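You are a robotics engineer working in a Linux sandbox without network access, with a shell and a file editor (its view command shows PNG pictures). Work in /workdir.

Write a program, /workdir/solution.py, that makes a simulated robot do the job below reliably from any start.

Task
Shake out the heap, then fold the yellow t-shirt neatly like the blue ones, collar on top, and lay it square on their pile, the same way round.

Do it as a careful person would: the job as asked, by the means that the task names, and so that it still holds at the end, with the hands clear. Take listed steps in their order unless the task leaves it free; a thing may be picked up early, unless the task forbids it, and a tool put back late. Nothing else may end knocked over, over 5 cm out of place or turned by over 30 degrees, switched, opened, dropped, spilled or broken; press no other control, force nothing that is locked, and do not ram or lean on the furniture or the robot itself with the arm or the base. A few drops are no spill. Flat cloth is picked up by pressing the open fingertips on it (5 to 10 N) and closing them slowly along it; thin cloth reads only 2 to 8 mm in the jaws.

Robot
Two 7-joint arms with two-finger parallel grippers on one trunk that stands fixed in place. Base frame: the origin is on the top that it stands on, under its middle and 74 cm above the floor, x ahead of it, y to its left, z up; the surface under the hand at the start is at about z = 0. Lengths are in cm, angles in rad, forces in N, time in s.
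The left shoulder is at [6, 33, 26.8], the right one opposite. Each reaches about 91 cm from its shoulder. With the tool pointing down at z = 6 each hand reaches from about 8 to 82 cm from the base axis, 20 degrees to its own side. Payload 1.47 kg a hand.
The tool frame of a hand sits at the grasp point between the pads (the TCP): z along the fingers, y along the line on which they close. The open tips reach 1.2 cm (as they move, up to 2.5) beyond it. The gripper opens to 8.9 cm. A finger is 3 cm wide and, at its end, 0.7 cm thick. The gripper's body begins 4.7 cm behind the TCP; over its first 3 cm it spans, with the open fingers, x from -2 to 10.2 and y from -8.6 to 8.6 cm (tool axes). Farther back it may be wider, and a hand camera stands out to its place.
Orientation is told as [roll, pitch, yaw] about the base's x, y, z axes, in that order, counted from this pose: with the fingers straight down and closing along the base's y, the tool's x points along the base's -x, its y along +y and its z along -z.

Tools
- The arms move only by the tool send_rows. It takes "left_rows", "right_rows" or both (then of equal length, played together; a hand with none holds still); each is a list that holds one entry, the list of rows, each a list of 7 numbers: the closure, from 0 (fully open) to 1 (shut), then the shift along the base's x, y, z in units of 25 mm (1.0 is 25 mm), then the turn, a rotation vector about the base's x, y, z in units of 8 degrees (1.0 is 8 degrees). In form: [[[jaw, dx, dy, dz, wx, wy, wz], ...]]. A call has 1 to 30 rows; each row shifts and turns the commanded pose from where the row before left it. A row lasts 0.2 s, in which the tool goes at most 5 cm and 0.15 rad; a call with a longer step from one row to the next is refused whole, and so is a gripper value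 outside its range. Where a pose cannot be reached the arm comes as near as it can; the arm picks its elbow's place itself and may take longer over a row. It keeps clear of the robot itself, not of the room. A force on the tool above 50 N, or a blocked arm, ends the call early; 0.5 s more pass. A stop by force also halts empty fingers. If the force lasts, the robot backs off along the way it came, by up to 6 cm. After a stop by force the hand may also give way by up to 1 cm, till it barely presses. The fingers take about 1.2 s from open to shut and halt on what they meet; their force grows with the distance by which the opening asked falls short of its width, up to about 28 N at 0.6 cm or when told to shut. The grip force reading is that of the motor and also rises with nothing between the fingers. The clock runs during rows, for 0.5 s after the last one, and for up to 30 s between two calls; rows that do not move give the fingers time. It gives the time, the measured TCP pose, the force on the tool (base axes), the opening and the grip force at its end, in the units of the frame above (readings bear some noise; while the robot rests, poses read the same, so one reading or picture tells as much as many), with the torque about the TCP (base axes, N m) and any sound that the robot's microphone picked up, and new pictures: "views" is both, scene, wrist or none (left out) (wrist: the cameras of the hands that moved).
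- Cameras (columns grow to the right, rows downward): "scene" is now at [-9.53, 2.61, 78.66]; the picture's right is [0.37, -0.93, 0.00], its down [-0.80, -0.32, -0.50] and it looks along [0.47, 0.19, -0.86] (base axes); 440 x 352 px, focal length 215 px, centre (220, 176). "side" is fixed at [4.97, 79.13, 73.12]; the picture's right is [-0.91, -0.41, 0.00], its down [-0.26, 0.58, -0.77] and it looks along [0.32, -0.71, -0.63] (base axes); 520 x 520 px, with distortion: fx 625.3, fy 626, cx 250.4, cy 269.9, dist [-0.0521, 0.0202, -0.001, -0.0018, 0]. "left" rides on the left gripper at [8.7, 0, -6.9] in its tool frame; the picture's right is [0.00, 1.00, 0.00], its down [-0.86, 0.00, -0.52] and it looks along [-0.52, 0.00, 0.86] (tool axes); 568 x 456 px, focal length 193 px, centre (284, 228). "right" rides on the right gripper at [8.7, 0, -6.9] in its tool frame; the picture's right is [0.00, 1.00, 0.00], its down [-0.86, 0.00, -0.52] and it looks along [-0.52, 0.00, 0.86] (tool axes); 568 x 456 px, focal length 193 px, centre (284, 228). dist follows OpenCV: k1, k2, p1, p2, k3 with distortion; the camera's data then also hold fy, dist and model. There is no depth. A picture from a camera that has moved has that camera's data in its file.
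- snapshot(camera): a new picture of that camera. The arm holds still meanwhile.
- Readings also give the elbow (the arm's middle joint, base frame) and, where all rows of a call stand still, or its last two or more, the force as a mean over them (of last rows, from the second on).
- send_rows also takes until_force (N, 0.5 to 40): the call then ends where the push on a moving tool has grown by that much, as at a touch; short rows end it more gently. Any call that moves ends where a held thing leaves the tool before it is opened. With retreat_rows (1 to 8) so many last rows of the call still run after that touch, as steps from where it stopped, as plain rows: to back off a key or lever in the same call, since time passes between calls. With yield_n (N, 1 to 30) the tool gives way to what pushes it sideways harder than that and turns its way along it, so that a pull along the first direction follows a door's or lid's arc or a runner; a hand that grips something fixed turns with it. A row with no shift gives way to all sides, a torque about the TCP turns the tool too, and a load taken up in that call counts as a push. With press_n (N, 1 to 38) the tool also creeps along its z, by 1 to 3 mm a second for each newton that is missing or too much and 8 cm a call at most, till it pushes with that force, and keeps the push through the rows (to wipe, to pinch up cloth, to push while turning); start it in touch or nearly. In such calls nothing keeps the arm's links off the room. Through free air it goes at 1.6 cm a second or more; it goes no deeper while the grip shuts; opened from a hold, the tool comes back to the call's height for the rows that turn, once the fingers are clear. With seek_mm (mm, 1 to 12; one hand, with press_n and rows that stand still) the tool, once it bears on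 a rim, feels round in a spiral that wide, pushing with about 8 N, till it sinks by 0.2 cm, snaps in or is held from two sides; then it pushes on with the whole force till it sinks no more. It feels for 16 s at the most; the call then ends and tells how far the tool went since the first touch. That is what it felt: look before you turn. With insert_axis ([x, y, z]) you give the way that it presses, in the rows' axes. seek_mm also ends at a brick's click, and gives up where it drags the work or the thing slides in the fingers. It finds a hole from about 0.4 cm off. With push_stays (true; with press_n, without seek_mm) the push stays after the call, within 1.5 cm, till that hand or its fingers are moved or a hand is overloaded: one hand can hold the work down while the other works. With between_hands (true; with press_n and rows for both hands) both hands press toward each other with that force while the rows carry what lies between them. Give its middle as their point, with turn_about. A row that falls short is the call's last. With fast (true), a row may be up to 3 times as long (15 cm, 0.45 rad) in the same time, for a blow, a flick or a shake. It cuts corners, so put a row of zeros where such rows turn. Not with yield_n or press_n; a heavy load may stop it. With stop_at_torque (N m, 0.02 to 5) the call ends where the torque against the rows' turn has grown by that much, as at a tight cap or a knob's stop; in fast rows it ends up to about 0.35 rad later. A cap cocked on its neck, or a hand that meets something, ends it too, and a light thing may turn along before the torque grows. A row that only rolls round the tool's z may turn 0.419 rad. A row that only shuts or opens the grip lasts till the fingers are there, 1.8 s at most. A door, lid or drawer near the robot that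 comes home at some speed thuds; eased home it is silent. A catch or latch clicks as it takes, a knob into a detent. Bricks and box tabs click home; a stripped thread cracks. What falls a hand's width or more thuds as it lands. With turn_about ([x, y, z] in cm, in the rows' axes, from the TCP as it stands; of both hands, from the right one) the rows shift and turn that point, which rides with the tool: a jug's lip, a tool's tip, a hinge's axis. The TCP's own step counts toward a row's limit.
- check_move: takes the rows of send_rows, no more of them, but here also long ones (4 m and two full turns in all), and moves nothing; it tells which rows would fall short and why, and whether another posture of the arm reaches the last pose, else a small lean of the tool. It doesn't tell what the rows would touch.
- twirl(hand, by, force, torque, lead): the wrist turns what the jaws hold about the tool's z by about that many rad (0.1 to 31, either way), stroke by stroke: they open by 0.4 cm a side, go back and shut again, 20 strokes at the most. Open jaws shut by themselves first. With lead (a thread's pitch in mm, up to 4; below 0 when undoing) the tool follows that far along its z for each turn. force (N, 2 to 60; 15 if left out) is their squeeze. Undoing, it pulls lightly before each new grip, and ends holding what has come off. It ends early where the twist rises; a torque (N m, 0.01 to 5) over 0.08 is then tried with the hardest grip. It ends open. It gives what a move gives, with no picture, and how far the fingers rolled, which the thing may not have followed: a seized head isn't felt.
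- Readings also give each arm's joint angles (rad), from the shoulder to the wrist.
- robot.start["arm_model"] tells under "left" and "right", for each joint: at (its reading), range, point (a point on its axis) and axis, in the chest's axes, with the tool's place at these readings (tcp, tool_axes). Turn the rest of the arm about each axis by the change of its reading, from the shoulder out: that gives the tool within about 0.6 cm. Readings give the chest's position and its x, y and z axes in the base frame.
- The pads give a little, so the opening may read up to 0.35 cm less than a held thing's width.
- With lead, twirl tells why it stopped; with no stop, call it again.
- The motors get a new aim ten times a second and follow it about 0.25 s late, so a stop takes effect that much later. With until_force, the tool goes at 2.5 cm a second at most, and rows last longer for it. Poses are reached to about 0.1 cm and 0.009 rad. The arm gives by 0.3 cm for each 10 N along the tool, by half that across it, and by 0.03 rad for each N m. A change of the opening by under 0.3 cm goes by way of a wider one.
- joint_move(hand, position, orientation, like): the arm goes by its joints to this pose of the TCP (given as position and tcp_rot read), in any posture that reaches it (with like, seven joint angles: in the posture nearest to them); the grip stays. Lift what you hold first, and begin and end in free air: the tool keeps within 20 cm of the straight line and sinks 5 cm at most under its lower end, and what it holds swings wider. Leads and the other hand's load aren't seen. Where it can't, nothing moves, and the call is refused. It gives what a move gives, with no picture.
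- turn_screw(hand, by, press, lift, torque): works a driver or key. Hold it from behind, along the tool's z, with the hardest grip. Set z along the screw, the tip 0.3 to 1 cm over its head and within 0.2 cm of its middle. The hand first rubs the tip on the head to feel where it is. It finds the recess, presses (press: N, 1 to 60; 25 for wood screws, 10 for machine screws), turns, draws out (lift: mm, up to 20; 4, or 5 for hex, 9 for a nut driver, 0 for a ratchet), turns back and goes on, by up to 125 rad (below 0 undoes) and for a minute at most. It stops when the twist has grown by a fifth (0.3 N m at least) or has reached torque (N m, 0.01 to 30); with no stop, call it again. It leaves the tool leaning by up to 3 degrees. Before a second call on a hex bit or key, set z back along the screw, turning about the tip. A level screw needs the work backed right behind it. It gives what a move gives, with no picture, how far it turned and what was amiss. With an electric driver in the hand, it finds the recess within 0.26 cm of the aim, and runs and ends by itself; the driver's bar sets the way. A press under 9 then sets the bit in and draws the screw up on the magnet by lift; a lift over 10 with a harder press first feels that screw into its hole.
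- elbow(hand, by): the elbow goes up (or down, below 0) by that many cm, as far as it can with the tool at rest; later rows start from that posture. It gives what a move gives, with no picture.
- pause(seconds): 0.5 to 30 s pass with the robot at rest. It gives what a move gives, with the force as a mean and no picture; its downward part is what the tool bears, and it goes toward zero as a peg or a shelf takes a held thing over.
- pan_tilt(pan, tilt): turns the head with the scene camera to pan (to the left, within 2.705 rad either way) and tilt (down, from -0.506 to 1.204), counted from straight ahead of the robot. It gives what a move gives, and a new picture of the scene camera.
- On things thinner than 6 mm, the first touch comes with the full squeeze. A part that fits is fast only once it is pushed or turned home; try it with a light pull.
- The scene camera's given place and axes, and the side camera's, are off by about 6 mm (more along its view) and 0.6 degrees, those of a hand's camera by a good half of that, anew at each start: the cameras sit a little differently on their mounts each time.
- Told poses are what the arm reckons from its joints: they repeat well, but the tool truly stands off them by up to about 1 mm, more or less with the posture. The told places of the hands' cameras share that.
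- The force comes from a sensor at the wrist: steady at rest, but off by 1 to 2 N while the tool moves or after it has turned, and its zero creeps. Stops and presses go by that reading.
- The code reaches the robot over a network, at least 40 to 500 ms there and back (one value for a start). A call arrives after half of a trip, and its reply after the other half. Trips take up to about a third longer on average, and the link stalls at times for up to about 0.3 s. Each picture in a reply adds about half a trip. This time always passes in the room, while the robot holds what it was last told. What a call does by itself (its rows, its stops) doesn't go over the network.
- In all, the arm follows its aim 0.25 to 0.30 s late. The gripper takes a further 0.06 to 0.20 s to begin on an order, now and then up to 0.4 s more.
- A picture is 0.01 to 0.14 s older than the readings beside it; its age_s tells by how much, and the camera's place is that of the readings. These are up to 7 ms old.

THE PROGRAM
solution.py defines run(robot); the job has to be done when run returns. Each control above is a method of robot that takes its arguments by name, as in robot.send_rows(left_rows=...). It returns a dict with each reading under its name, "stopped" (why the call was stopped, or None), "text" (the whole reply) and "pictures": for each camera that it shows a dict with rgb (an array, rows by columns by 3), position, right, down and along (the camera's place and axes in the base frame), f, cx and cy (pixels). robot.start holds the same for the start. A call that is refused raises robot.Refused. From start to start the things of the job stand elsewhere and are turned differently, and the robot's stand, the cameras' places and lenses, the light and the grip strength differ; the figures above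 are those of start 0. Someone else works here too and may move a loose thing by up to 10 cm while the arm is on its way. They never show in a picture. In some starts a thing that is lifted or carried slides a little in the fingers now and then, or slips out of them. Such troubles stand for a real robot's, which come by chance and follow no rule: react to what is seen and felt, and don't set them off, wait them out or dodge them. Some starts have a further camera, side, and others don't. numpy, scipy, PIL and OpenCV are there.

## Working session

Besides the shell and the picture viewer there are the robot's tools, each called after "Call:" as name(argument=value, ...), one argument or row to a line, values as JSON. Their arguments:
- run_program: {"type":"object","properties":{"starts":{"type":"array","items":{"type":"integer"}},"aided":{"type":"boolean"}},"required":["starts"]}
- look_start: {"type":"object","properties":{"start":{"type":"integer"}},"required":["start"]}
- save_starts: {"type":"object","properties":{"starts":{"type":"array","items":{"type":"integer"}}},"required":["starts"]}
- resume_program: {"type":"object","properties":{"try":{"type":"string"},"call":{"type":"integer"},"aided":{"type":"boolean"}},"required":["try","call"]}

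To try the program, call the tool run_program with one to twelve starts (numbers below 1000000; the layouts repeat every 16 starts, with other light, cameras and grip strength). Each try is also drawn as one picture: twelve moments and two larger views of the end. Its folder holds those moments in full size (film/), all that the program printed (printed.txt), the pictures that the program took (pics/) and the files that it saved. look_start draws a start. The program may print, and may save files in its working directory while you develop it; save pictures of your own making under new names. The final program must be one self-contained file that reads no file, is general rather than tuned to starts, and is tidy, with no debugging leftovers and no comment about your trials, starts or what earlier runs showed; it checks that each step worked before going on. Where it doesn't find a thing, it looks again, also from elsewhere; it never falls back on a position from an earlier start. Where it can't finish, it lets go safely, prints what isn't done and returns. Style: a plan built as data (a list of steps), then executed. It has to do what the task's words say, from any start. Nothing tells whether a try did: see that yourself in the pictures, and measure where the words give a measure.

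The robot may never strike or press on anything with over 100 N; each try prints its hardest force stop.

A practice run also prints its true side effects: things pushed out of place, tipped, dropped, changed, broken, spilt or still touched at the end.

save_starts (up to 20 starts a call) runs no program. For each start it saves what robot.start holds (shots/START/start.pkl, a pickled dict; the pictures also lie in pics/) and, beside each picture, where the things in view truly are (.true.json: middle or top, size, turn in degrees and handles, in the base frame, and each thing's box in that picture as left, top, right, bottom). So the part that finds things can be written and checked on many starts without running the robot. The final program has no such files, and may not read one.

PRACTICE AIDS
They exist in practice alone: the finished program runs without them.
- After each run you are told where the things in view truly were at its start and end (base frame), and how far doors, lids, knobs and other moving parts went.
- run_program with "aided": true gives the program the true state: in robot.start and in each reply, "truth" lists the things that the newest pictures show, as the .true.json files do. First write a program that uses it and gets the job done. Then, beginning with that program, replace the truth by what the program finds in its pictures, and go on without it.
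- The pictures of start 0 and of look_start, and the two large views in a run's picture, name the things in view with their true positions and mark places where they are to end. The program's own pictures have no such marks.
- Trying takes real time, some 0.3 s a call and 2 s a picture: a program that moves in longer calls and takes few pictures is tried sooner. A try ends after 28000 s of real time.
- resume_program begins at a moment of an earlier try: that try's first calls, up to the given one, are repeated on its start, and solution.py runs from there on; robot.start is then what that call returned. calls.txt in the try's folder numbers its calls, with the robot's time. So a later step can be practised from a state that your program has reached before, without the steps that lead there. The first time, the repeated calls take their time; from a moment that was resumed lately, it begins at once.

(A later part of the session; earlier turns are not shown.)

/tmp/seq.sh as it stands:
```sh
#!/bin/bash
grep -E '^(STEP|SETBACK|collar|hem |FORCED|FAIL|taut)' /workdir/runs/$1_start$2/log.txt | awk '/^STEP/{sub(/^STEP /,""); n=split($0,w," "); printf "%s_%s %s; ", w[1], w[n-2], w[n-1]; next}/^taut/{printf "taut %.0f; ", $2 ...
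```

View /workdir/view/a.png

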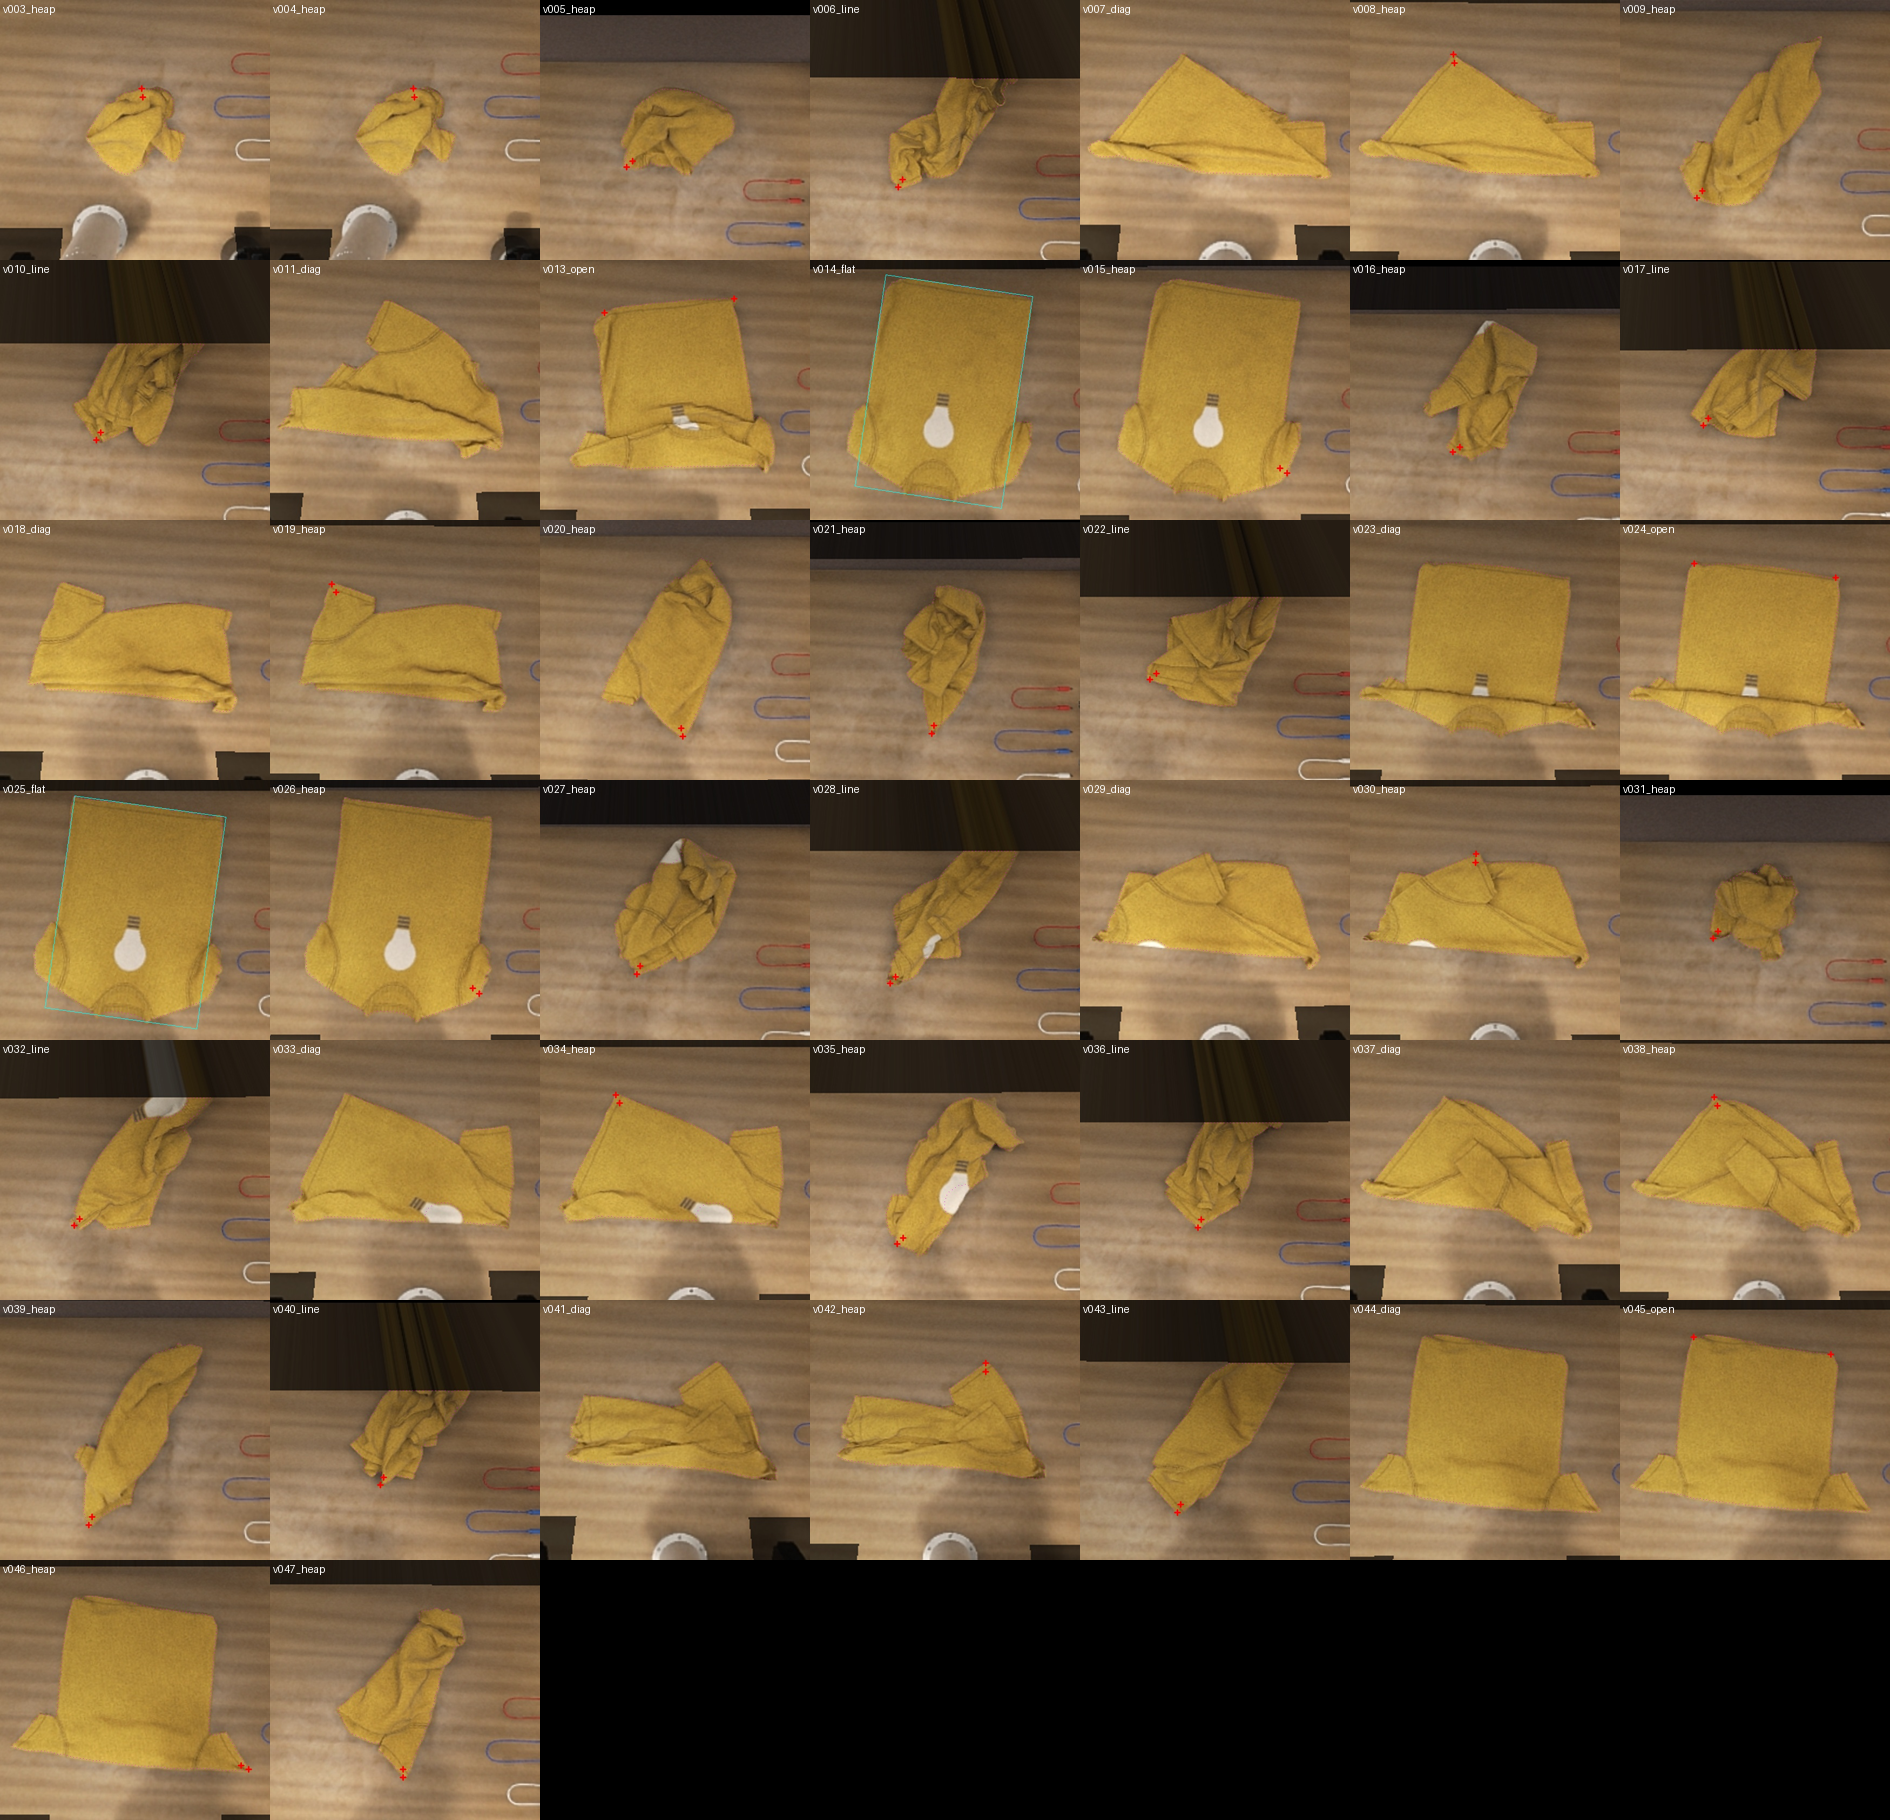

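```bash
cd /workdir && awk '/^  #48[0-9] /||/^  #49[0-9] /||/^  #50[0-2] /{p=1} /^  #503 /{p=0} p' runs/039_start48/log.txt | grep -E '^  #|^STEP|^elbow|UNWIND|^off' | sed 's/ F\[[^]]*\]//g; s/ r[0-9]* t[0-9.]*//' | cut -c1-150; grep -c UNWIND runs/039_start*/log.txt | tr '\n' ' '; grep -c '^elbow' runs/039_start*/log.txt | tr '\n' ' '; grep -h '^off' runs/039_start*/log.txt | cut -c1-150 | sort | uniq | head -30
```

```text
  #480  L[31.9 69.8 40.5] o8.87 j -1.0 -0.1 -0.3 ez56 R[37.5 30.0 60.1] o0.32 j 1.2 0.3 1.6 ez53
STEP trail it on the table @480 r4939
  #481  L[31.9 69.8 40.5] o8.87 j -1.0 -0.1 -0.3 ez56 R[60.8 17.2 25.9] o0.32 j 0.8 0.7 1.2 ez45
STEP take its lowest corner @481 r4957
  #482  L[30.0 40.0 40.5] o8.87 j -0.8 -0.9 -0.6 ez49 R[60.8 17.2 26.0] o0.32 j 0.8 0.7 1.2 ez45
  #484  L[31.7 33.1 15.5] o4.29 j -0.6 -0.8 -0.7 ez51 R[60.8 17.2 25.9] o0.32 j 0.8 0.7 1.2 ez45
  #486  L[31.6 33.1 4.7] o4.29 j -0.6 -0.4 -0.7 ez55 R[60.8 17.2 25.9] o0.32 j 0.8 0.7 1.2 ez45
  #487  L[31.9 33.2 2.5] o4.35 j -0.7 -0.3 -0.7 ez56 R[60.8 17.2 26.0] o0.32 j 0.8 0.7 1.2 ez45
  #488  L[31.7 33.3 2.7] o0.35 j -0.7 -0.3 -0.7 ez56 R[60.8 17.2 25.9] o0.32 j 0.8 0.7 1.2 ez45
  #489  L[25.8 36.2 24.2] o0.35 j -0.6 -1.1 -0.9 ez45 R[60.8 17.2 25.9] o0.32 j 0.8 0.7 1.2 ez45
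STEP lay it out corner to corner @489 r5035
  #490  L[43.8 54.3 41.7] o0.35 j -0.4 -0.1 -2.1 ez57 R[39.0 15.2 41.5] o0.32 j 1.2 0.4 2.7 ez52
  #491 stopped in row 19 (right hand): the force on the tool changed by as much as was asked; the commanded pose now lies on the row's line, as far al
off left [3.95 0.  ] [45.1 65.1 39.1] stopped in row 19 (right hand): the force on the tool changed by as much as was asked; the commanded pose now li
off right [3.69 0.01] [37.9  4.9 39.1] stopped in row 19 (right hand): the force on the tool changed by as much as was asked; the commanded pose now l
  #492  L[44.6 60.9 41.7] o0.35 j -0.5 0.0 -2.2 ez56 R[38.4 8.9 41.6] o0.32 j 1.2 0.3 2.6 ez54
  #493  L[44.6 60.9 41.7] o0.35 j -0.5 0.0 -2.2 ez56 R[38.4 8.9 41.6] o0.32 j 1.2 0.3 2.6 ez54
  #494  L[33.6 63.0 4.0] o0.35 j -0.6 0.2 -2.5 ez55 R[27.3 11.0 4.0] o0.32 j 1.4 0.4 2.7 ez52
  #495  L[33.7 63.0 4.1] o3.97 j -0.6 0.2 -2.5 ez55 R[27.3 11.0 4.0] o4.0 j 1.4 0.4 2.7 ez52
  #496  L[33.6 63.0 13.1] o3.97 j -0.6 -0.1 -2.4 ez56 R[27.4 11.0 13.0] o4.0 j 1.4 0.2 2.8 ez55
  #497  L[36.0 37.0 44.5] o8.84 j -0.7 -0.7 -0.4 ez52 R[32.0 -18.0 40.5] o8.87 j 1.4 -0.7 1.6 ez52
STEP lay it flat by the hem @498 r5164
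  #499  L[35.0 36.0 44.4] o8.84 j -0.7 -0.8 -0.4 ez51 R[32.0 -17.9 40.5] o8.87 j 1.4 -0.7 1.6 ez52
  #501  L[56.7 46.5 23.2] o5.48 j -2.3 -0.5 1.6 ez52 R[51.8 7.4 23.0] o5.48 j 3.1 -1.1 -0.9 ez41
off left [11.53  0.8 ] [64.4 50.3 13. ] right hand out of reach, approached as far as the arm can: row 21 (row 21: joint 1 at its end (1 is at the sho
off right [15.4   1.23] [60.4 18.4 13. ] right hand out of reach, approached as far as the arm can: row 21 (row 21: joint 1 at its end (1 is at the sh
  #502  L[56.7 46.5 23.2] o5.48 j -2.3 -0.5 1.6 ez52 R[51.8 7.3 23.0] o5.48 j 3.1 -1.0 -0.9 ez41
elbow right 1.18
runs/039_start48/log.txt:2 runs/039_start49/log.txt:0 runs/039_start50/log.txt:1 runs/039_start51/log.txt:0 runs/039_start52/log.txt:2 runs/039_start53/log.txt:2 runs/039_start54/log.txt:4 runs/039_start55/log.txt:0 runs/039_start56/log.txt:0 runs/039_start57/log.txt:3 runs/039_start58/log.txt:1 runs/039_start60/log.txt:0 runs/039_start48/log.txt:6 runs/039_start49/log.txt:6 runs/039_start50/log.txt:8 runs/039_start51/log.txt:3 runs/039_start52/log.txt:9 runs/039_start53/log.txt:4 runs/039_start54/log.txt:21 runs/039_start55/log.txt:7 runs/039_start56/log.txt:1 runs/039_start57/log.txt:8 runs/039_start58/log.txt:7 runs/039_start60/log.txt:2 off left [0.33 0.01] [26.5 40.7 -0.2] stops so far: 2, the hardest at 50 N | stopped in row 6 (left hand): the force on the tool passed its limit at 5
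off left [0.93 0.01] [44.6 60.4 39.1] stopped in row 29 (right hand): the force on the tool changed by as much as was asked; the commanded pose now li
off left [1.34 0.01] [53.5 21.7 -0. ] stops so far: 1, the hardest at 50 N | stopped in row 5 (right hand): the force on the tool passed its limit at 
off left [1.57e+01 1.00e-02] [20.1  7.6 18. ] stops so far: 2, the hardest at 50 N | stopped in row 3 (left hand): the held thing left the tool; the c
off left [1.58 0.  ] [40.2 39.2 39. ] stopped in row 28 (right hand): the force on the tool changed by as much as was asked; the commanded pose now li
off left [10.    0.15] [44.2 30.2 50.8] stopped in row 7 (left hand): the force on the tool changed by as much as was asked; the commanded pose now li
off left [10.06  0.16] [41.9 34.2 50.6] stopped in row 7 (right hand): the force on the tool changed by as much as was asked; the commanded pose now l
off left [10.28  0.18] [37.3 35.6 51. ] stops so far: 2, the hardest at 50 N | stopped in row 7 (right hand): the force on the tool changed by as much
off left [10.36  0.19] [40.3 32.7 51.1] stops so far: 1, the hardest at 50 N | stopped in row 6 (right hand): the force on the tool changed by as much
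off left [10.4   0.71] [64.4 50.3 13. ] right hand out of reach, approached as far as the arm can: row 1 (row 1: joint 1 at its end (1 is at the shoul
off left [10.4  0.1] [45.2 56.6 51.2] stopped in row 5 (right hand): the force on the tool changed by as much as was asked; the commanded pose now lie
off left [10.41  0.15] [45.5 59.1 51.5] stopped in row 5 (left hand): the force on the tool changed by as much as was asked; the commanded pose now li
off left [10.49  0.23] [37.2 36.9 51. ] stopped in row 5 (left hand): the force on the tool changed by as much as was asked; the commanded pose now li
off left [10.5   0.17] [37.3 37.7 51. ] stopped in row 5 (left hand): the force on the tool changed by as much as was asked; the commanded pose now li
off left [10.54  0.16] [41.3 35.  50.8] stopped in row 5 (left hand): the force on the tool changed by as much as was asked; the commanded pose now li
off left [10.6   0.13] [41.9 34.1 50.6] stopped in row 5 (left hand): the force on the tool changed by as much as was asked; the commanded pose now li
off left [10.64  0.08] [45.  55.3 51.2] stopped in row 5 (left hand): the force on the tool changed by as much as was asked; the commanded pose now li
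off left [10.78  0.04] [40.3 32.7 51.1] stopped in row 5 (left hand): the force on the tool changed by as much as was asked; the commanded pose now li
off left [10.78  0.17] [40.4 33.2 51.1] stops so far: 1, the hardest at 50 N | stopped in row 5 (left hand): the force on the tool changed by as much 
off left [10.79  0.2 ] [37.8 34.7 50.3] stopped in row 5 (left hand): the force on the tool changed by as much as was asked; the commanded pose now li
off left [10.85  0.16] [39.8 30.8 51.3] stopped in row 5 (right hand): the force on the tool changed by as much as was asked; the commanded pose now l
off left [11.03  0.12] [39.9 31.3 51.3] stopped in row 4 (left hand): the force on the tool changed by as much as was asked; the commanded pose now li
off left [11.03  0.14] [41.2 36.2 50.8] stopped in row 5 (right hand): the force on the tool changed by as much as was asked; the commanded pose now l
off left [11.04  0.18] [41.9 35.  50.6] stopped in row 4 (right hand): the force on the tool changed by as much as was asked; the commanded pose now l
off left [11.09  0.21] [37.3 36.  51. ] stops so far: 2, the hardest at 50 N | stopped in row 4 (left hand): the force on the tool changed by as much 
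off left [11.14  0.19] [40.5 32.2 51.6] stopped in row 4 (right hand): the force on the tool changed by as much as was asked; the commanded pose now l
off left [11.53  0.8 ] [64.4 50.3 13. ] right hand out of reach, approached as far as the arm can: row 21 (row 21: joint 1 at its end (1 is at the sho
off left [13.73  0.05] [23.8  6.9 12.1] stops so far: 2, the hardest at 50 N | stopped in row 9 (left hand): the force on the tool passed its limit at
off left [2.21 0.  ] [44.6 40.1 38.7] stopped in row 21 (right hand): the force on the tool changed by as much as was asked; the commanded pose now li
off left [2.33 0.  ] [44.9 63.2 39.1] stopped in row 26 (left hand): the force on the tool changed by as much as was asked; the commanded pose now lie
```

```bash
cd /workdir && /tmp/seq.sh 039 58; /tmp/seq.sh 039 54; grep -E '^(JUDGE|side|flap)' runs/039_start58/log.txt | head -14 | cut -c1-260; grep -E '^JUDGE' runs/039_start52/log.txt | cut -c1-330; grep -E '^JUDGE packet|^packet|^load' runs/039_start54/log.txt | cut -c1-330; python3 - <<'E'
import glob,re
from PIL import Image,ImageDraw
tiles=[]
for s,lo,hi,pat in((58,8,14,'flat|side'),(52,14,99,'flat|strip|packet'),(54,8,27,'flat|strip|packet|load')):
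  for f in sorted(glob.glob(f'runs/039_start{s}/v*.jpg')):
    if re.search(f'_({pat})',f) and lo<=int(f.split('/v')[-1][:3])<=hi:
        im=Image.open(f).resize((374,360)); ImageDraw.Draw(im).text((3,3),f'{s} '+f.split('/')[-1][:-4],fill='white'); tiles.append(im)
C=5;R=(len(tiles)+C-1)//C
sheet=Image.new('RGB',(374*C,360*R))
for i,im in enumerate(tiles): sheet.paste(im,((i%C)*374,(i//C)*360))
sheet.save('view/a.png'); print(len(tiles))
E
```

```text
look_table @0; have_way @7; pick_heap @7; shake_out @16; trail_table @18; take_corner @19; lay_corner @30; taut 38; [hem 24.8 0.68 1199 -0.35] lay_sleeves @39; [collar <49.8 -9.3 123.0deg 0.0x34.9> 0.14 1196.875] taut 47; lay_hem @54; [hem 31.3 0.9 1086 -0.04] taut 30; see_flat @68; fold_side @70; fold_side @82; 
 >> fold in the left side the side is folded in too far
have_way @106; pick_heap @106; shake_out @114; trail_table @116; pick_heap @119; shake_out @127; trail_table @129; take_corner @130; 
 >> take its lowest corner the shirt hangs too short for both hands
shake_out @137; trail_table @139; pick_heap @142; shake_out @150; trail_table @152; take_corner @153; lay_corner @161; taut 44; [hem 38.4 0.81 1102 0.14] lay_sleeves @170; [collar <39.6 -13.5 102.3deg 0.0x34.9> 0.54 1100.25] 
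 >> lay it out by the sleeves the collar does not lie free
have_way @174; pick_heap @174; shake_out @182; trail_table @184; take_corner @185; lay_corner @193; taut 56; [hem 34.0 0.69 1205 0.27] lay_sleeves @203; [collar <53.5 25.6 -146.3deg 0.0x34.9> 0.17 1202.75] taut 51; lay_hem @217; [hem 32.8 0.94 1289 -0.02] taut 30; see_flat @230; 
 >> see that it lies flat the shirt lies with its front up
have_way @235; pick_heap @235; shake_out @243; trail_table @245; take_corner @246; lay_corner @254; taut 47; [hem 24.3 0.69 994 -0.53] lay_sleeves @263; [collar <42.2 -13.1 118.3deg 0.0x34.9> 0.4 990.0625] taut 42; lay_hem @277; [hem 31.0 0.89 1251 0.03] taut 30; see_flat @290; fold_side @293; fold_side @305; fold_over @327; see_neatly @336; bring_it @339; lay_pile @354; see_pile @365; put_back @367; see_pile @385; 
look_table @0; have_way @7; pick_heap @7; shake_out @17; trail_table @19; pick_heap @23; shake_out @34; trail_table @36; take_corner @37; lay_corner @48; taut 39; [hem 10.0 0.34 1097 0.55] lay_sleeves @57; [collar <46.6 35.7 -126.1deg 0.0x35.2> 0.41 1095.6875] taut 40; lay_hem @71; [hem 25.2 0.87 1026 -0.12] 
 >> lay it flat by the hem the hem does not lie open
lay_sleeves @75; 
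 >> lay it out by the sleeves the cloth slipped out of the fingers
shake_out @85; trail_table @87; take_corner @88; lay_corner @96; taut 48; [hem 30.4 0.85 1013 0.08] lay_hem @105; [hem 30.6 0.86 1010 0.09] taut 30; see_flat @119; fold_side @122; fold_side @133; fold_over @156; see_neatly @166; bring_it @168; lay_pile @182; see_pile @193; 
 >> see that it lies square on the pile the folded shirt is too wide or narrow
have_way @197; 
 >> have the pile out of the way stopped in row 6 (right hand): the held thing left the tool; 
have_way @209; 
 >> have the pile out of the way the shirt is no longer where it was seen
have_way @218; pick_heap @247; 
 >> pick up the heap stopped in row 2 (right hand): the force on the tool passed its limit at 
pick_heap @255; shake_out @263; trail_table @265; pick_heap @268; shake_out @276; trail_table @278; take_corner @279; lay_corner @288; taut 47; [hem 30.6 0.65 1093 0.1] lay_sleeves @297; [collar <43.4 1.5 124.5deg 0.0x35.2> 0.54 1091.375] 
 >> lay it out by the sleeves the collar does not lie free
have_way @301; pick_heap @301; shake_out @309; trail_table @311; take_corner @312; lay_corner @320; taut 53; [hem 34.2 0.69 1167 0.31] lay_sleeves @330; [collar <48.7 35.9 -142.4deg 0.0x35.2> 0.17 1167.0625] taut 51; lay_hem @345; [hem 32.3 0.9 1309 -0.02] taut 31; see_flat @360; 
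 >> see that it lies flat the shirt lies with its front up
have_way @366; pick_heap @366; shake_out @376; trail_table @378; take_corner @379; lay_corner @390; taut 46; [hem 24.4 0.68 823 -0.51] lay_sleeves @399; [collar <36.5 -3.6 119.4deg 0.0x35.2> 0.31 820.625] taut 41; lay_hem @414; [hem 31.6 0.89 1175 0.14] taut 31; see_flat @427; fold_side @430; fold_side @442; fold_over @464; see_neatly @473; bring_it @476; lay_pile @493; see_pile @504; put_back @506; 
 >> put the pile back stopped in row 9 (left hand): the force on the tool passed its limit at 

 >> in recovery stopped in row 3 (left hand): the held thing left the tool; the commanded pose
put_back @513; see_pile @523; 
JUDGE flat 0 {'f the hem is turned in': 0.39, 'a side is drawn in': 0.27, 'a sleeve is turned in': 0.59, 'the shirt lies narrow': 0.32, 'the shirt is creased': 0.62, 'the shirt lies short': 0.01, 'hirt lies out of place': 0.13}
side -1 <44.2 9.2 -2.1deg 48.0x34.1> 14.3 19.3 19.9 20.4 17.0 17.0 16.9 17.1 16.8 | 18.0 20.0 20.6 17.7 17.2 17.3 17.1 16.9 17.2
flap -1 [-12.   18.   10.8   0. ] right -0.06
flap -1 [21.7 15.  10.3  0.3] left -3.21
side -1 <44.3 9.2 -1.9deg 48.0x34.1> 14.9 19.0 20.0 20.4 17.1 17.0 16.9 17.1 16.7 | 10.2 10.2 10.3 10.4 10.5 10.3 10.1 10.0 9.6
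JUDGE side 0 {'folded side sticks out': -0.05, 'e is folded in too far': 0.36}
side 1 <44.3 9.2 -1.9deg 48.0x34.1> 14.9 19.0 20.0 20.4 17.0 17.0 16.9 17.1 16.7 | 10.2 10.2 10.3 10.4 10.5 10.3 10.1 10.0 9.6
flap 1 [-12.   17.8  10.8   0. ] left -0.06
side 1 <44.3 9.2 -1.9deg 48.0x34.1> 9.9 10.5 10.5 10.9 11.1 11.5 12.1 13.1 14.2 | 10.2 10.2 10.3 10.4 10.5 10.3 10.1 10.0 9.6
flap 1 [22.  10.9  8.3  0. ] left -3.07
side 1 <44.5 9.2 -2.2deg 48.0x34.1> 10.0 10.5 10.4 10.6 10.6 10.3 9.7 8.6 8.1 | 10.3 10.3 10.4 10.4 10.2 10.3 10.1 9.9 9.4
JUDGE side 0 {'folded side sticks out': 0.04, 'e is folded in too far': 1.01}
JUDGE flat 0 {'f the hem is turned in': 0.99, 'a side is drawn in': 0.21, 'a sleeve is turned in': 0.51, 'the shirt lies narrow': 0.34, 'the shirt is creased': 0.33, 'the shirt lies short': -0.09, 'hirt lies out of place': 0.24}
side -1 <44.6 8.0 -0.6deg 48.3x34.0> 14.1 20.4 19.9 17.7 17.0 17.1 17.1 16.9 17.5 | 18.7 19.9 20.3 17.8 17.2 17.2 16.9 17.1 16.8
JUDGE flat 0 {'f the hem is turned in': 0.48, 'a side is drawn in': 1.04, 'a sleeve is turned in': 0.7, 'the shirt lies narrow': -0.08, 'the shirt is creased': 0.36, 'the shirt lies short': -0.41, 'hirt lies out of place': 0.39}
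JUDGE flat 1 {'f the hem is turned in': 0.32, 'a side is drawn in': 0.3, 'a sleeve is turned in': 0.95, 'the shirt lies narrow': -0.08, 'the shirt is creased': 0.23, 'the shirt lies short': -0.46, 'hirt lies out of place': 0.09}
JUDGE side 0 {'folded side sticks out': 0.03, 'e is folded in too far': 0.38}
JUDGE side 0 {'folded side sticks out': 0.24, 'e is folded in too far': 0.27}
JUDGE side 0 {'strip is not drawn out': -0.37, ' strip is not straight': 0.55}
JUDGE packet 0 {'something sticks out': 0.34, 't is too long or short': 0.35, ' is too wide or narrow': 0.13, 'ed shirt is not square': 0.42, 'r is not in the middle': 0.53, 'olded shirt is creased': 0.97}
JUDGE packet 0 {'something sticks out': 0.34, 't is too long or short': 0.05, ' is too wide or narrow': 0.5, 'ed shirt is not square': 0.62, 'r is not in the middle': 0.44, 'olded shirt is creased': 0.77, 'hirt lies off the pile': 0.54, 'the shirt lies askew': 0.06}
packet <54.6 4.6 -4.8deg 23.7x22.1> 0.95
JUDGE packet 0 {'something sticks out': 0.3, 't is too long or short': 0.33, ' is too wide or narrow': 0.46, 'ed shirt is not square': 0.48, 'r is not in the middle': 0.57, 'olded shirt is creased': 0.93}
packet <54.6 4.6 -4.8deg 23.8x22.1> 0.952
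loaded <28.3 9.2 -3.3deg 26.3x23.6> <27.1 9.3 -3.1deg 23.9x23.6>
load <0.1 -0.5 1.3deg 23.9x23.6>
JUDGE packet 0 {'something sticks out': 0.43, 't is too long or short': 0.2, ' is too wide or narrow': 1.11, 'ed shirt is not square': 0.5, 'r is not in the middle': 0.27, 'olded shirt is creased': 0.3, 'hirt lies off the pile': 0.74, 'the shirt lies askew': 0.18}
packet <54.8 5.0 -6.0deg 23.4x21.4> 0.948
JUDGE packet 1 {'something sticks out': 0.2, 't is too long or short': 0.51, ' is too wide or narrow': 0.03, 'ed shirt is not square': 0.49, 'r is not in the middle': 0.19, 'olded shirt is creased': 0.68}
packet <54.8 5.0 -6.1deg 23.3x21.4> 0.947
loaded <28.1 9.9 -6.1deg 26.8x23.5> <27.0 9.4 -9.3deg 24.0x22.0>
load <-0.2 -0.8 -3.6deg 24.0x22.0>
JUDGE packet 1 {'something sticks out': 0.27, 't is too long or short': 0.13, ' is too wide or narrow': 0.33, 'ed shirt is not square': 0.42, 'r is not in the middle': 0.03, 'olded shirt is creased': 0.07, 'hirt lies off the pile': 0.51, 'the shirt lies askew': 0.48}
loaded <28.1 9.9 -6.0deg 26.8x23.5> <27.0 9.4 -9.2deg 24.0x22.0>
loaded <36.4 9.3 -1.8deg 26.8x23.4> <35.4 8.7 -4.8deg 24.1x21.9>
loaded <14.5 76.0 21.3deg 27.0x23.5> <13.8 75.0 18.2deg 24.0x21.9>
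loaded <14.5 75.9 21.5deg 27.0x23.5> <13.8 75.1 18.4deg 24.0x21.9>
16
```

```bash
cd /workdir; wc -l src/*.py; cat src/head.py src/arms.py
```

```text
  266 src/arms.py
   78 src/dev.py
  312 src/fold.py
   41 src/head.py
  454 src/job.py
    1 src/known.py
  256 src/pics.py
   81 src/plan.py
   13 src/s1.py
    1 src/states.py
  157 src/table.py
   12 src/tail.py
    2 src/var.py
 1674 total
import math
from collections import Counter, namedtuple

import cv2
import numpy as np
from scipy import ndimage
from scipy.spatial.transform import Rotation

HANDS = ("left", "right")
SIDE = {"left": 1, "right": -1}
OTHER = {"left": "right", "right": "left"}
SHOULDER = {"left": np.array([6.0, 33.0]), "right": np.array([6.0, -33.0])}
AHEAD, LEFT = np.array([1.0, 0.0]), np.array([0.0, 1.0])
JAW_SPAN, PINCH_JAW = 8.9, 0.52


def unit(v):
    v = np.asarray(v, float)
    return v / max(np.linalg.norm(v), 1e-9)


def heading(v):
    return math.atan2(v[1], v[0])


def direction(angle):
    return np.array([np.cos(angle), np.sin(angle)])


def wrap(angle):
    return (angle + math.pi) % (2 * math.pi) - math.pi


def across(v):
    return np.array([-v[1], v[0]])


def at(xy, z):
    return np.array([xy[0], xy[1], z], float)


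# ---------------------------------------------------------------- arms

SHOULDER_Z, TIP, TIP_TO_WRIST, WRIST_OFFSET = 26.8, 2.5, 27.2, 7.6
WRIST_RANGE, ROLL_RANGE = (15.0, 62.0), 2.85
COLUMN_RADIUS, KNUCKLE_HEIGHT = 7.5, 7.5
LEANS = np.array(sorted(np.arange(-0.6, 1.3, 0.01), key=abs))


class Setback(Exception):
    """A step did not work. It may name the step from which to go on."""

    def __init__(self, reason, go_to=None):
        super().__init__(reason)
        self.go_to = go_to


def bearing(hand, xy):
    return heading(np.asarray(xy[:2]) - SHOULDER[hand])


def reach_lean(hand, p):
    """The least lean of the fingers, away from the shoulder, with which their tips reach p; None if none does."""
    out = np.linalg.norm(p[:2] - SHOULDER[hand]) - TIP_TO_WRIST * np.sin(LEANS) - WRIST_OFFSET * np.cos(LEANS)
    up = p[2] - SHOULDER_Z + TIP_TO_WRIST * np.cos(LEANS) - WRIST_OFFSET * np.sin(LEANS)
    span = np.hypot(out, up)
    fits = (span < WRIST_RANGE[1]) & (span > WRIST_RANGE[0]) & (out > 11.0)
    return float(LEANS[np.argmax(fits)]) if fits.any() else None


def wound(hand, xy, yaw):
    """The same heading, counted so that the wrist is within its range there."""
    return bearing(hand, xy) + wrap(yaw - bearing(hand, xy))


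def between(hand, xy, nearest, farthest):
    """The place nearest to xy whose distance from the arm's own column is within bounds."""
    away = np.asarray(xy) - SHOULDER[hand]
    return SHOULDER[hand] + unit(away) * np.clip(np.linalg.norm(away), nearest, farthest)


class Pose:
    """Where the shut fingertips are, the heading of the hand's camera side, the closure, and a nod toward that side."""

    def __init__(self, p, yaw, jaw, nod=0.0):
        self.p, self.yaw, self.jaw, self.nod = np.array(p, float), yaw, jaw, nod

    def but(self, **changes):
        return Pose(**{**vars(self), **changes})

    def toward(self, other, share):
        return Pose(*(a + share * (b - a) for a, b in zip(vars(self).values(), vars(other).values())))

    def girth(self, way):
        """How far the hand stands out from its fingertips in a level direction."""
        front, side = direction(self.yaw) @ way, abs(across(direction(self.yaw)) @ way)
        return max(5.7, 10.8 * front + 2.5 * side, (8.7 - 3.2 * self.jaw) * side + 2.0 * abs(front))


class Arms:
    """Keeps the commanded poses and turns waypoints into rows."""

    def __init__(self, robot):
        self.robot, self.reply = robot, robot.start
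        self.wall = math.inf
        self.pose, self.aim = {}, {}
        for hand in HANDS:
            self.adopt(hand, 1.0 if self.opening(hand) < 1.5 else max(1 - self.opening(hand) / JAW_SPAN, 0.0))

    def opening(self, hand):
        return self.reply[hand + "_opening"]

    def holds(self, hand):
        return self.pose[hand].jaw > 0.99 and self.opening(hand) > 0.1

    def push_back(self, hand):
        return self.reply[hand + "_contact_force"][2]

    def measured(self, hand):
        return np.array(self.reply[hand + "_position"], float), Rotation.from_euler("xyz", self.reply[hand + "_tcp_rot"])

    def adopt(self, hand, jaw):
        """Takes the measured pose as the commanded one."""
        place, turn = self.aim[hand] = self.measured(hand)
        fingers = turn.apply([0.0, 0.0, -1.0])
        tilt = unit(fingers[:2]) * math.atan2(np.linalg.norm(fingers[:2]), -fingers[2])
        yaw = (Rotation.from_rotvec([-tilt[1], tilt[0], 0.0]) * turn).as_rotvec()[2] + math.pi
        near = bearing(hand, place) + SIDE[hand] * self.reply[hand + "_joint angles"][6]
        self.pose[hand] = Pose(place + TIP * fingers, near + wrap(yaw - near), jaw)

    def tilt(self, hand, pose):
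        """Which way and how far the fingers lean, to reach and to keep the hand off the wall and the other arm's column."""
        lean = reach_lean(hand, pose.p)
        if lean is None:
            raise Setback(f"the {hand} hand cannot reach {pose.p.round()}")
        tilt = lean * direction(bearing(hand, pose.p)) + pose.nod * direction(pose.yaw)
        column = SHOULDER[OTHER[hand]] - pose.p[:2]
        toward, gap = unit(column), np.linalg.norm(column) - COLUMN_RADIUS
        for way, least in ((AHEAD, (pose.girth(AHEAD) + 1.0 + pose.p[0] - self.wall) / KNUCKLE_HEIGHT),
                           (toward, (pose.girth(toward) + 1.0 - gap) / KNUCKLE_HEIGHT),
                           (toward, (11.5 + np.clip(pose.p[2] - 2.0, 0.0, 11.0) / 3 - gap) / 18.0)):
            tilt = tilt + way * max(min(least, 0.8) - tilt @ way, 0.0)
        return tilt

    def tool(self, hand, pose):
        """The TCP's place and turn for a pose."""
        tilt, ahead = self.tilt(hand, pose), bearing(hand, pose.p)
        yaw = np.clip(pose.yaw, ahead - ROLL_RANGE, ahead + ROLL_RANGE)
        turn = Rotation.from_rotvec([tilt[1], -tilt[0], 0.0]) * Rotation.from_rotvec([0.0, 0.0, yaw - math.pi])
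        return pose.p + turn.apply([0.0, 0.0, TIP]), turn

    def skimming(self, hand, pose):
        """The pose raised by as much as its lean brings a fingertip's corner down."""
        tilt, front = self.tilt(hand, pose), direction(pose.yaw)
        dip = abs(tilt @ front) * 1.1 + abs(tilt @ across(front)) * (1 - pose.jaw) * JAW_SPAN / 2
        return pose.but(p=pose.p + [0.0, 0.0, dip])

    def best_yaw(self, hand, spot, closing, later=(), camera=None, strictness=1.0):
        """The yaw for a pinch at a spot: closing about along a heading, with both fingertips level, and such that
        the wrist can go on to the later (place, turn) pairs; the camera side is kept toward a heading if one is given."""
        def cost(yaw):
            total = strictness * (wrap(2 * (yaw + math.pi / 2 - closing)) / 0.9) ** 2
            total += (self.tilt(hand, Pose(at(spot, 0.0), yaw, PINCH_JAW)) @ across(direction(yaw)) / 0.14) ** 2
            for place, turn in [(at(spot, 0.0), 0.0), *later]:
                total += 8.0 * max(abs(yaw + turn - bearing(hand, place)) - ROLL_RANGE, 0.0)
                total += 4.0 * np.sum(self.tilt(hand, Pose(place, yaw + turn, PINCH_JAW)) ** 2)
            if camera is not None:
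                total += 30.0 * (abs(wrap(yaw - camera)) > 1.2)
            return total + 0.05 * abs(yaw - bearing(hand, spot))
        return min(bearing(hand, spot) + np.linspace(-ROLL_RANGE, ROLL_RANGE, 77), key=cost)

    def rows(self, path, hands, step, turn_step):
        """Cuts a path into rows: a list of {hand: (row, pose, aim)}."""
        poses, aims, rows = dict(self.pose), dict(self.aim), []
        for point in path:
            goal = {h: point.get(h, poses[h]) for h in hands}
            count = point.get("rows", 1)
            while True:
                part, last, excess = [], aims, 0.0
                for i in range(1, count + 1):
                    now = {h: poses[h].toward(goal[h], i / count) for h in hands}
                    tools = {h: self.blend(h, poses[h], aims[h], now[h], 1 - i / count) for h in hands}
                    entry = {}
                    for h in hands:
                        shift, turn = tools[h][0] - last[h][0], (tools[h][1] * last[h][1].inv()).as_rotvec()
                        excess = max(excess, np.linalg.norm(shift) / point.get("step", step),
                                     np.linalg.norm(turn) / turn_step)
                        row = [float(x) for x in (now[h].jaw, *(shift / 2.5), *(turn / math.radians(8)))]
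                        entry[h] = (row, now[h], tools[h])
                    part.append(entry)
                    last = tools
                if excess <= 1.0:
                    break
                if count > 400:
                    raise Setback("there is no smooth way for the arms")
                count = max(count + 1, int(count * min(excess, 8.0) * 0.9))
            rows += part
            poses, aims = {**poses, **goal}, {**aims, **last}
        return rows

    def blend(self, hand, start, aim, pose, share):
        """The tool for a pose, plus a share of the difference between the start's aim and the start, which so fades."""
        place, turn = self.tool(hand, start)
        tool = self.tool(hand, pose)
        rest = (aim[1] * turn.inv()).as_rotvec()
        return tool[0] + share * (aim[0] - place), Rotation.from_rotvec(share * rest) * tool[1]

    def follow(self, path, step=4.8, touching=False, views=None, **options):
        """Goes through waypoints, each {hand: Pose} with an optional "rows" or "step". False if until_force ended it."""
        hands = [h for h in HANDS if any(h in point for point in path)]
        rows = self.rows(path, hands, step, 0.44 if options.get("fast") else 0.147)
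        for first in range(0, len(rows), 30):
            part = rows[first:first + 30]
            shown = {"views": views} if views and first + 30 >= len(rows) else {}
            self.reply = self.robot.send_rows(**{h + "_rows": [[entry[h][0] for entry in part]] for h in hands},
                                              **options, **shown)
            trace_reply(self.reply)
            short = []
            for h in hands:
                _, self.pose[h], self.aim[h] = part[-1][h]
                place, turn = self.measured(h)
                miss = np.linalg.norm(place - self.aim[h][0]), (turn * self.aim[h][1].inv()).magnitude()
                if self.reply["stopped"] or miss[0] > (1.8 if touching else 0.7) or miss[1] > 0.08:
                    trace("off", h, np.round(miss, 2), self.pose[h].p.round(1), remarks(self.reply))
                    self.adopt(h, self.pose[h].jaw)
                    short += [h] if miss[0] > 2.5 or miss[1] > 0.25 else []
            if self.reply["stopped"] and "until_force" in options:
                return False
            if self.reply["stopped"] or short:
                raise Setback(self.reply["stopped"] or f"the {short[0]} arm fell short")
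        return True

    def shifted(self, hands, by=(0, 0, 0), **changes):
        return {h: self.pose[h].but(p=self.pose[h].p + by, **changes) for h in hands}

    def travel(self, goals, height=14.0):
        """Takes empty hands to their goals; an arm that falls short goes on once its elbow is up."""
        for last_try in (False, True):
            try:
                return self.follow(self.route(goals, height))
            except Setback:
                if last_try or self.reply["stopped"]:
                    raise
            finally:
                for hand in goals:
                    self.unwind(hand)
                    self.raise_elbow(hand)

    def route(self, goals, height):
        """Waypoints to some goals, no lower than a height on the way and round the arms' own columns."""
        path = [{}, {}, {}, dict(goals)]
        for hand, goal in goals.items():
            start = self.pose[hand]
            rise = path[0][hand] = start.but(p=at(start.p, max(start.p[2], height)))
            above = path[2][hand] = goal.but(p=at(goal.p, max(goal.p[2], height)))
            middle = rise.toward(above, 0.5)
            path[1][hand] = middle.but(p=at(between(hand, middle.p[:2], 26.0, math.inf), middle.p[2]))
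        moves = [point for before, point in zip([self.pose] + path, path)
                 if any(np.abs(point[h].p - before[h].p).max() > 0.01 for h in goals)]
        return moves or [goals]

    def unwind(self, hand):
        """A shoulder that has come to face backward would soon meet its stop. High in free air it is turned to the front."""
        pose, (place, turn) = self.pose[hand], self.aim[hand]
        ahead = bearing(hand, pose.p)
        backward = abs(self.reply[hand + "_joint angles"][0] + SIDE[hand] * ahead) > 1.9
        if backward and pose.p[2] > 30.0 and pose.p[0] < self.wall - 25.0:
            try:
                self.reply = self.robot.joint_move(hand=hand, position=place.tolist(), orientation=turn.as_euler("xyz").tolist(),
                                                   like=[-SIDE[hand] * ahead, 0.0, 0.0, 1.6, 0.0, 1.4, SIDE[hand] * (pose.yaw - ahead)])
            except self.robot.Refused as trouble:
                print(f"the {hand} arm keeps its posture: {trouble}")
                trace("UNWIND refused", hand, str(trouble)[:200])
            trace_reply(self.reply); trace("UNWIND", hand, np.round(self.reply[hand + "_joint angles"], 2), np.round(self.measured(hand)[0] - place, 2), remarks(self.reply))
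            if self.reply["stopped"]:
                self.adopt(hand, pose.jaw)

    def raise_elbow(self, hand):
        """An elbow that has swung aside comes back up, where the joints have room either way."""
        shoulder, (place, turn) = at(SHOULDER[hand], SHOULDER_Z), self.measured(hand)
        arm = unit(place + turn.apply([0.0, 0.0, TIP_TO_WRIST - TIP]) - shoulder)
        elbow, up = (unit(np.cross(arm, v)) for v in (self.reply[hand + "_elbow"] - shoulder, [0.0, 0.0, 1.0]))
        if elbow @ up < math.cos(0.6):
            self.reply = self.robot.elbow(hand=hand, by=20.0)
            trace_reply(self.reply); trace("elbow", hand, round(math.acos(elbow @ up), 2))


class Bar:
    """Both hands as the ends of a level bar, with the cloth held between them."""

    def __init__(self, arms):
        left, right = (arms.pose[h].p for h in HANDS)
        self.middle, self.angle, self.width = (left + right) / 2, heading(left - right), np.linalg.norm((left - right)[:2])
        self.yaws = {h: arms.pose[h].yaw - self.angle for h in HANDS}

    def to(self, middle=None, angle=None, width=None):
        """Waypoints to a new place, heading and width; the bar is then taken to be there."""
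        old = np.array([*self.middle, self.angle, self.width])
        self.middle = self.middle if middle is None else np.array(middle, float)
        self.angle += 0.0 if angle is None else wrap(angle - self.angle)
        self.width = width or self.width
        new = np.array([*self.middle, self.angle, self.width])
        steps = np.linspace(old, new, 2 + int(abs(new[3] - old[3]) / 0.44))[1:]
        return [{h: Pose(step[:3] + SIDE[h] * step[4] / 2 * at(direction(step[3]), 0.0), step[3] + self.yaws[h], 1.0)
                 for h in HANDS} for step in steps]
```

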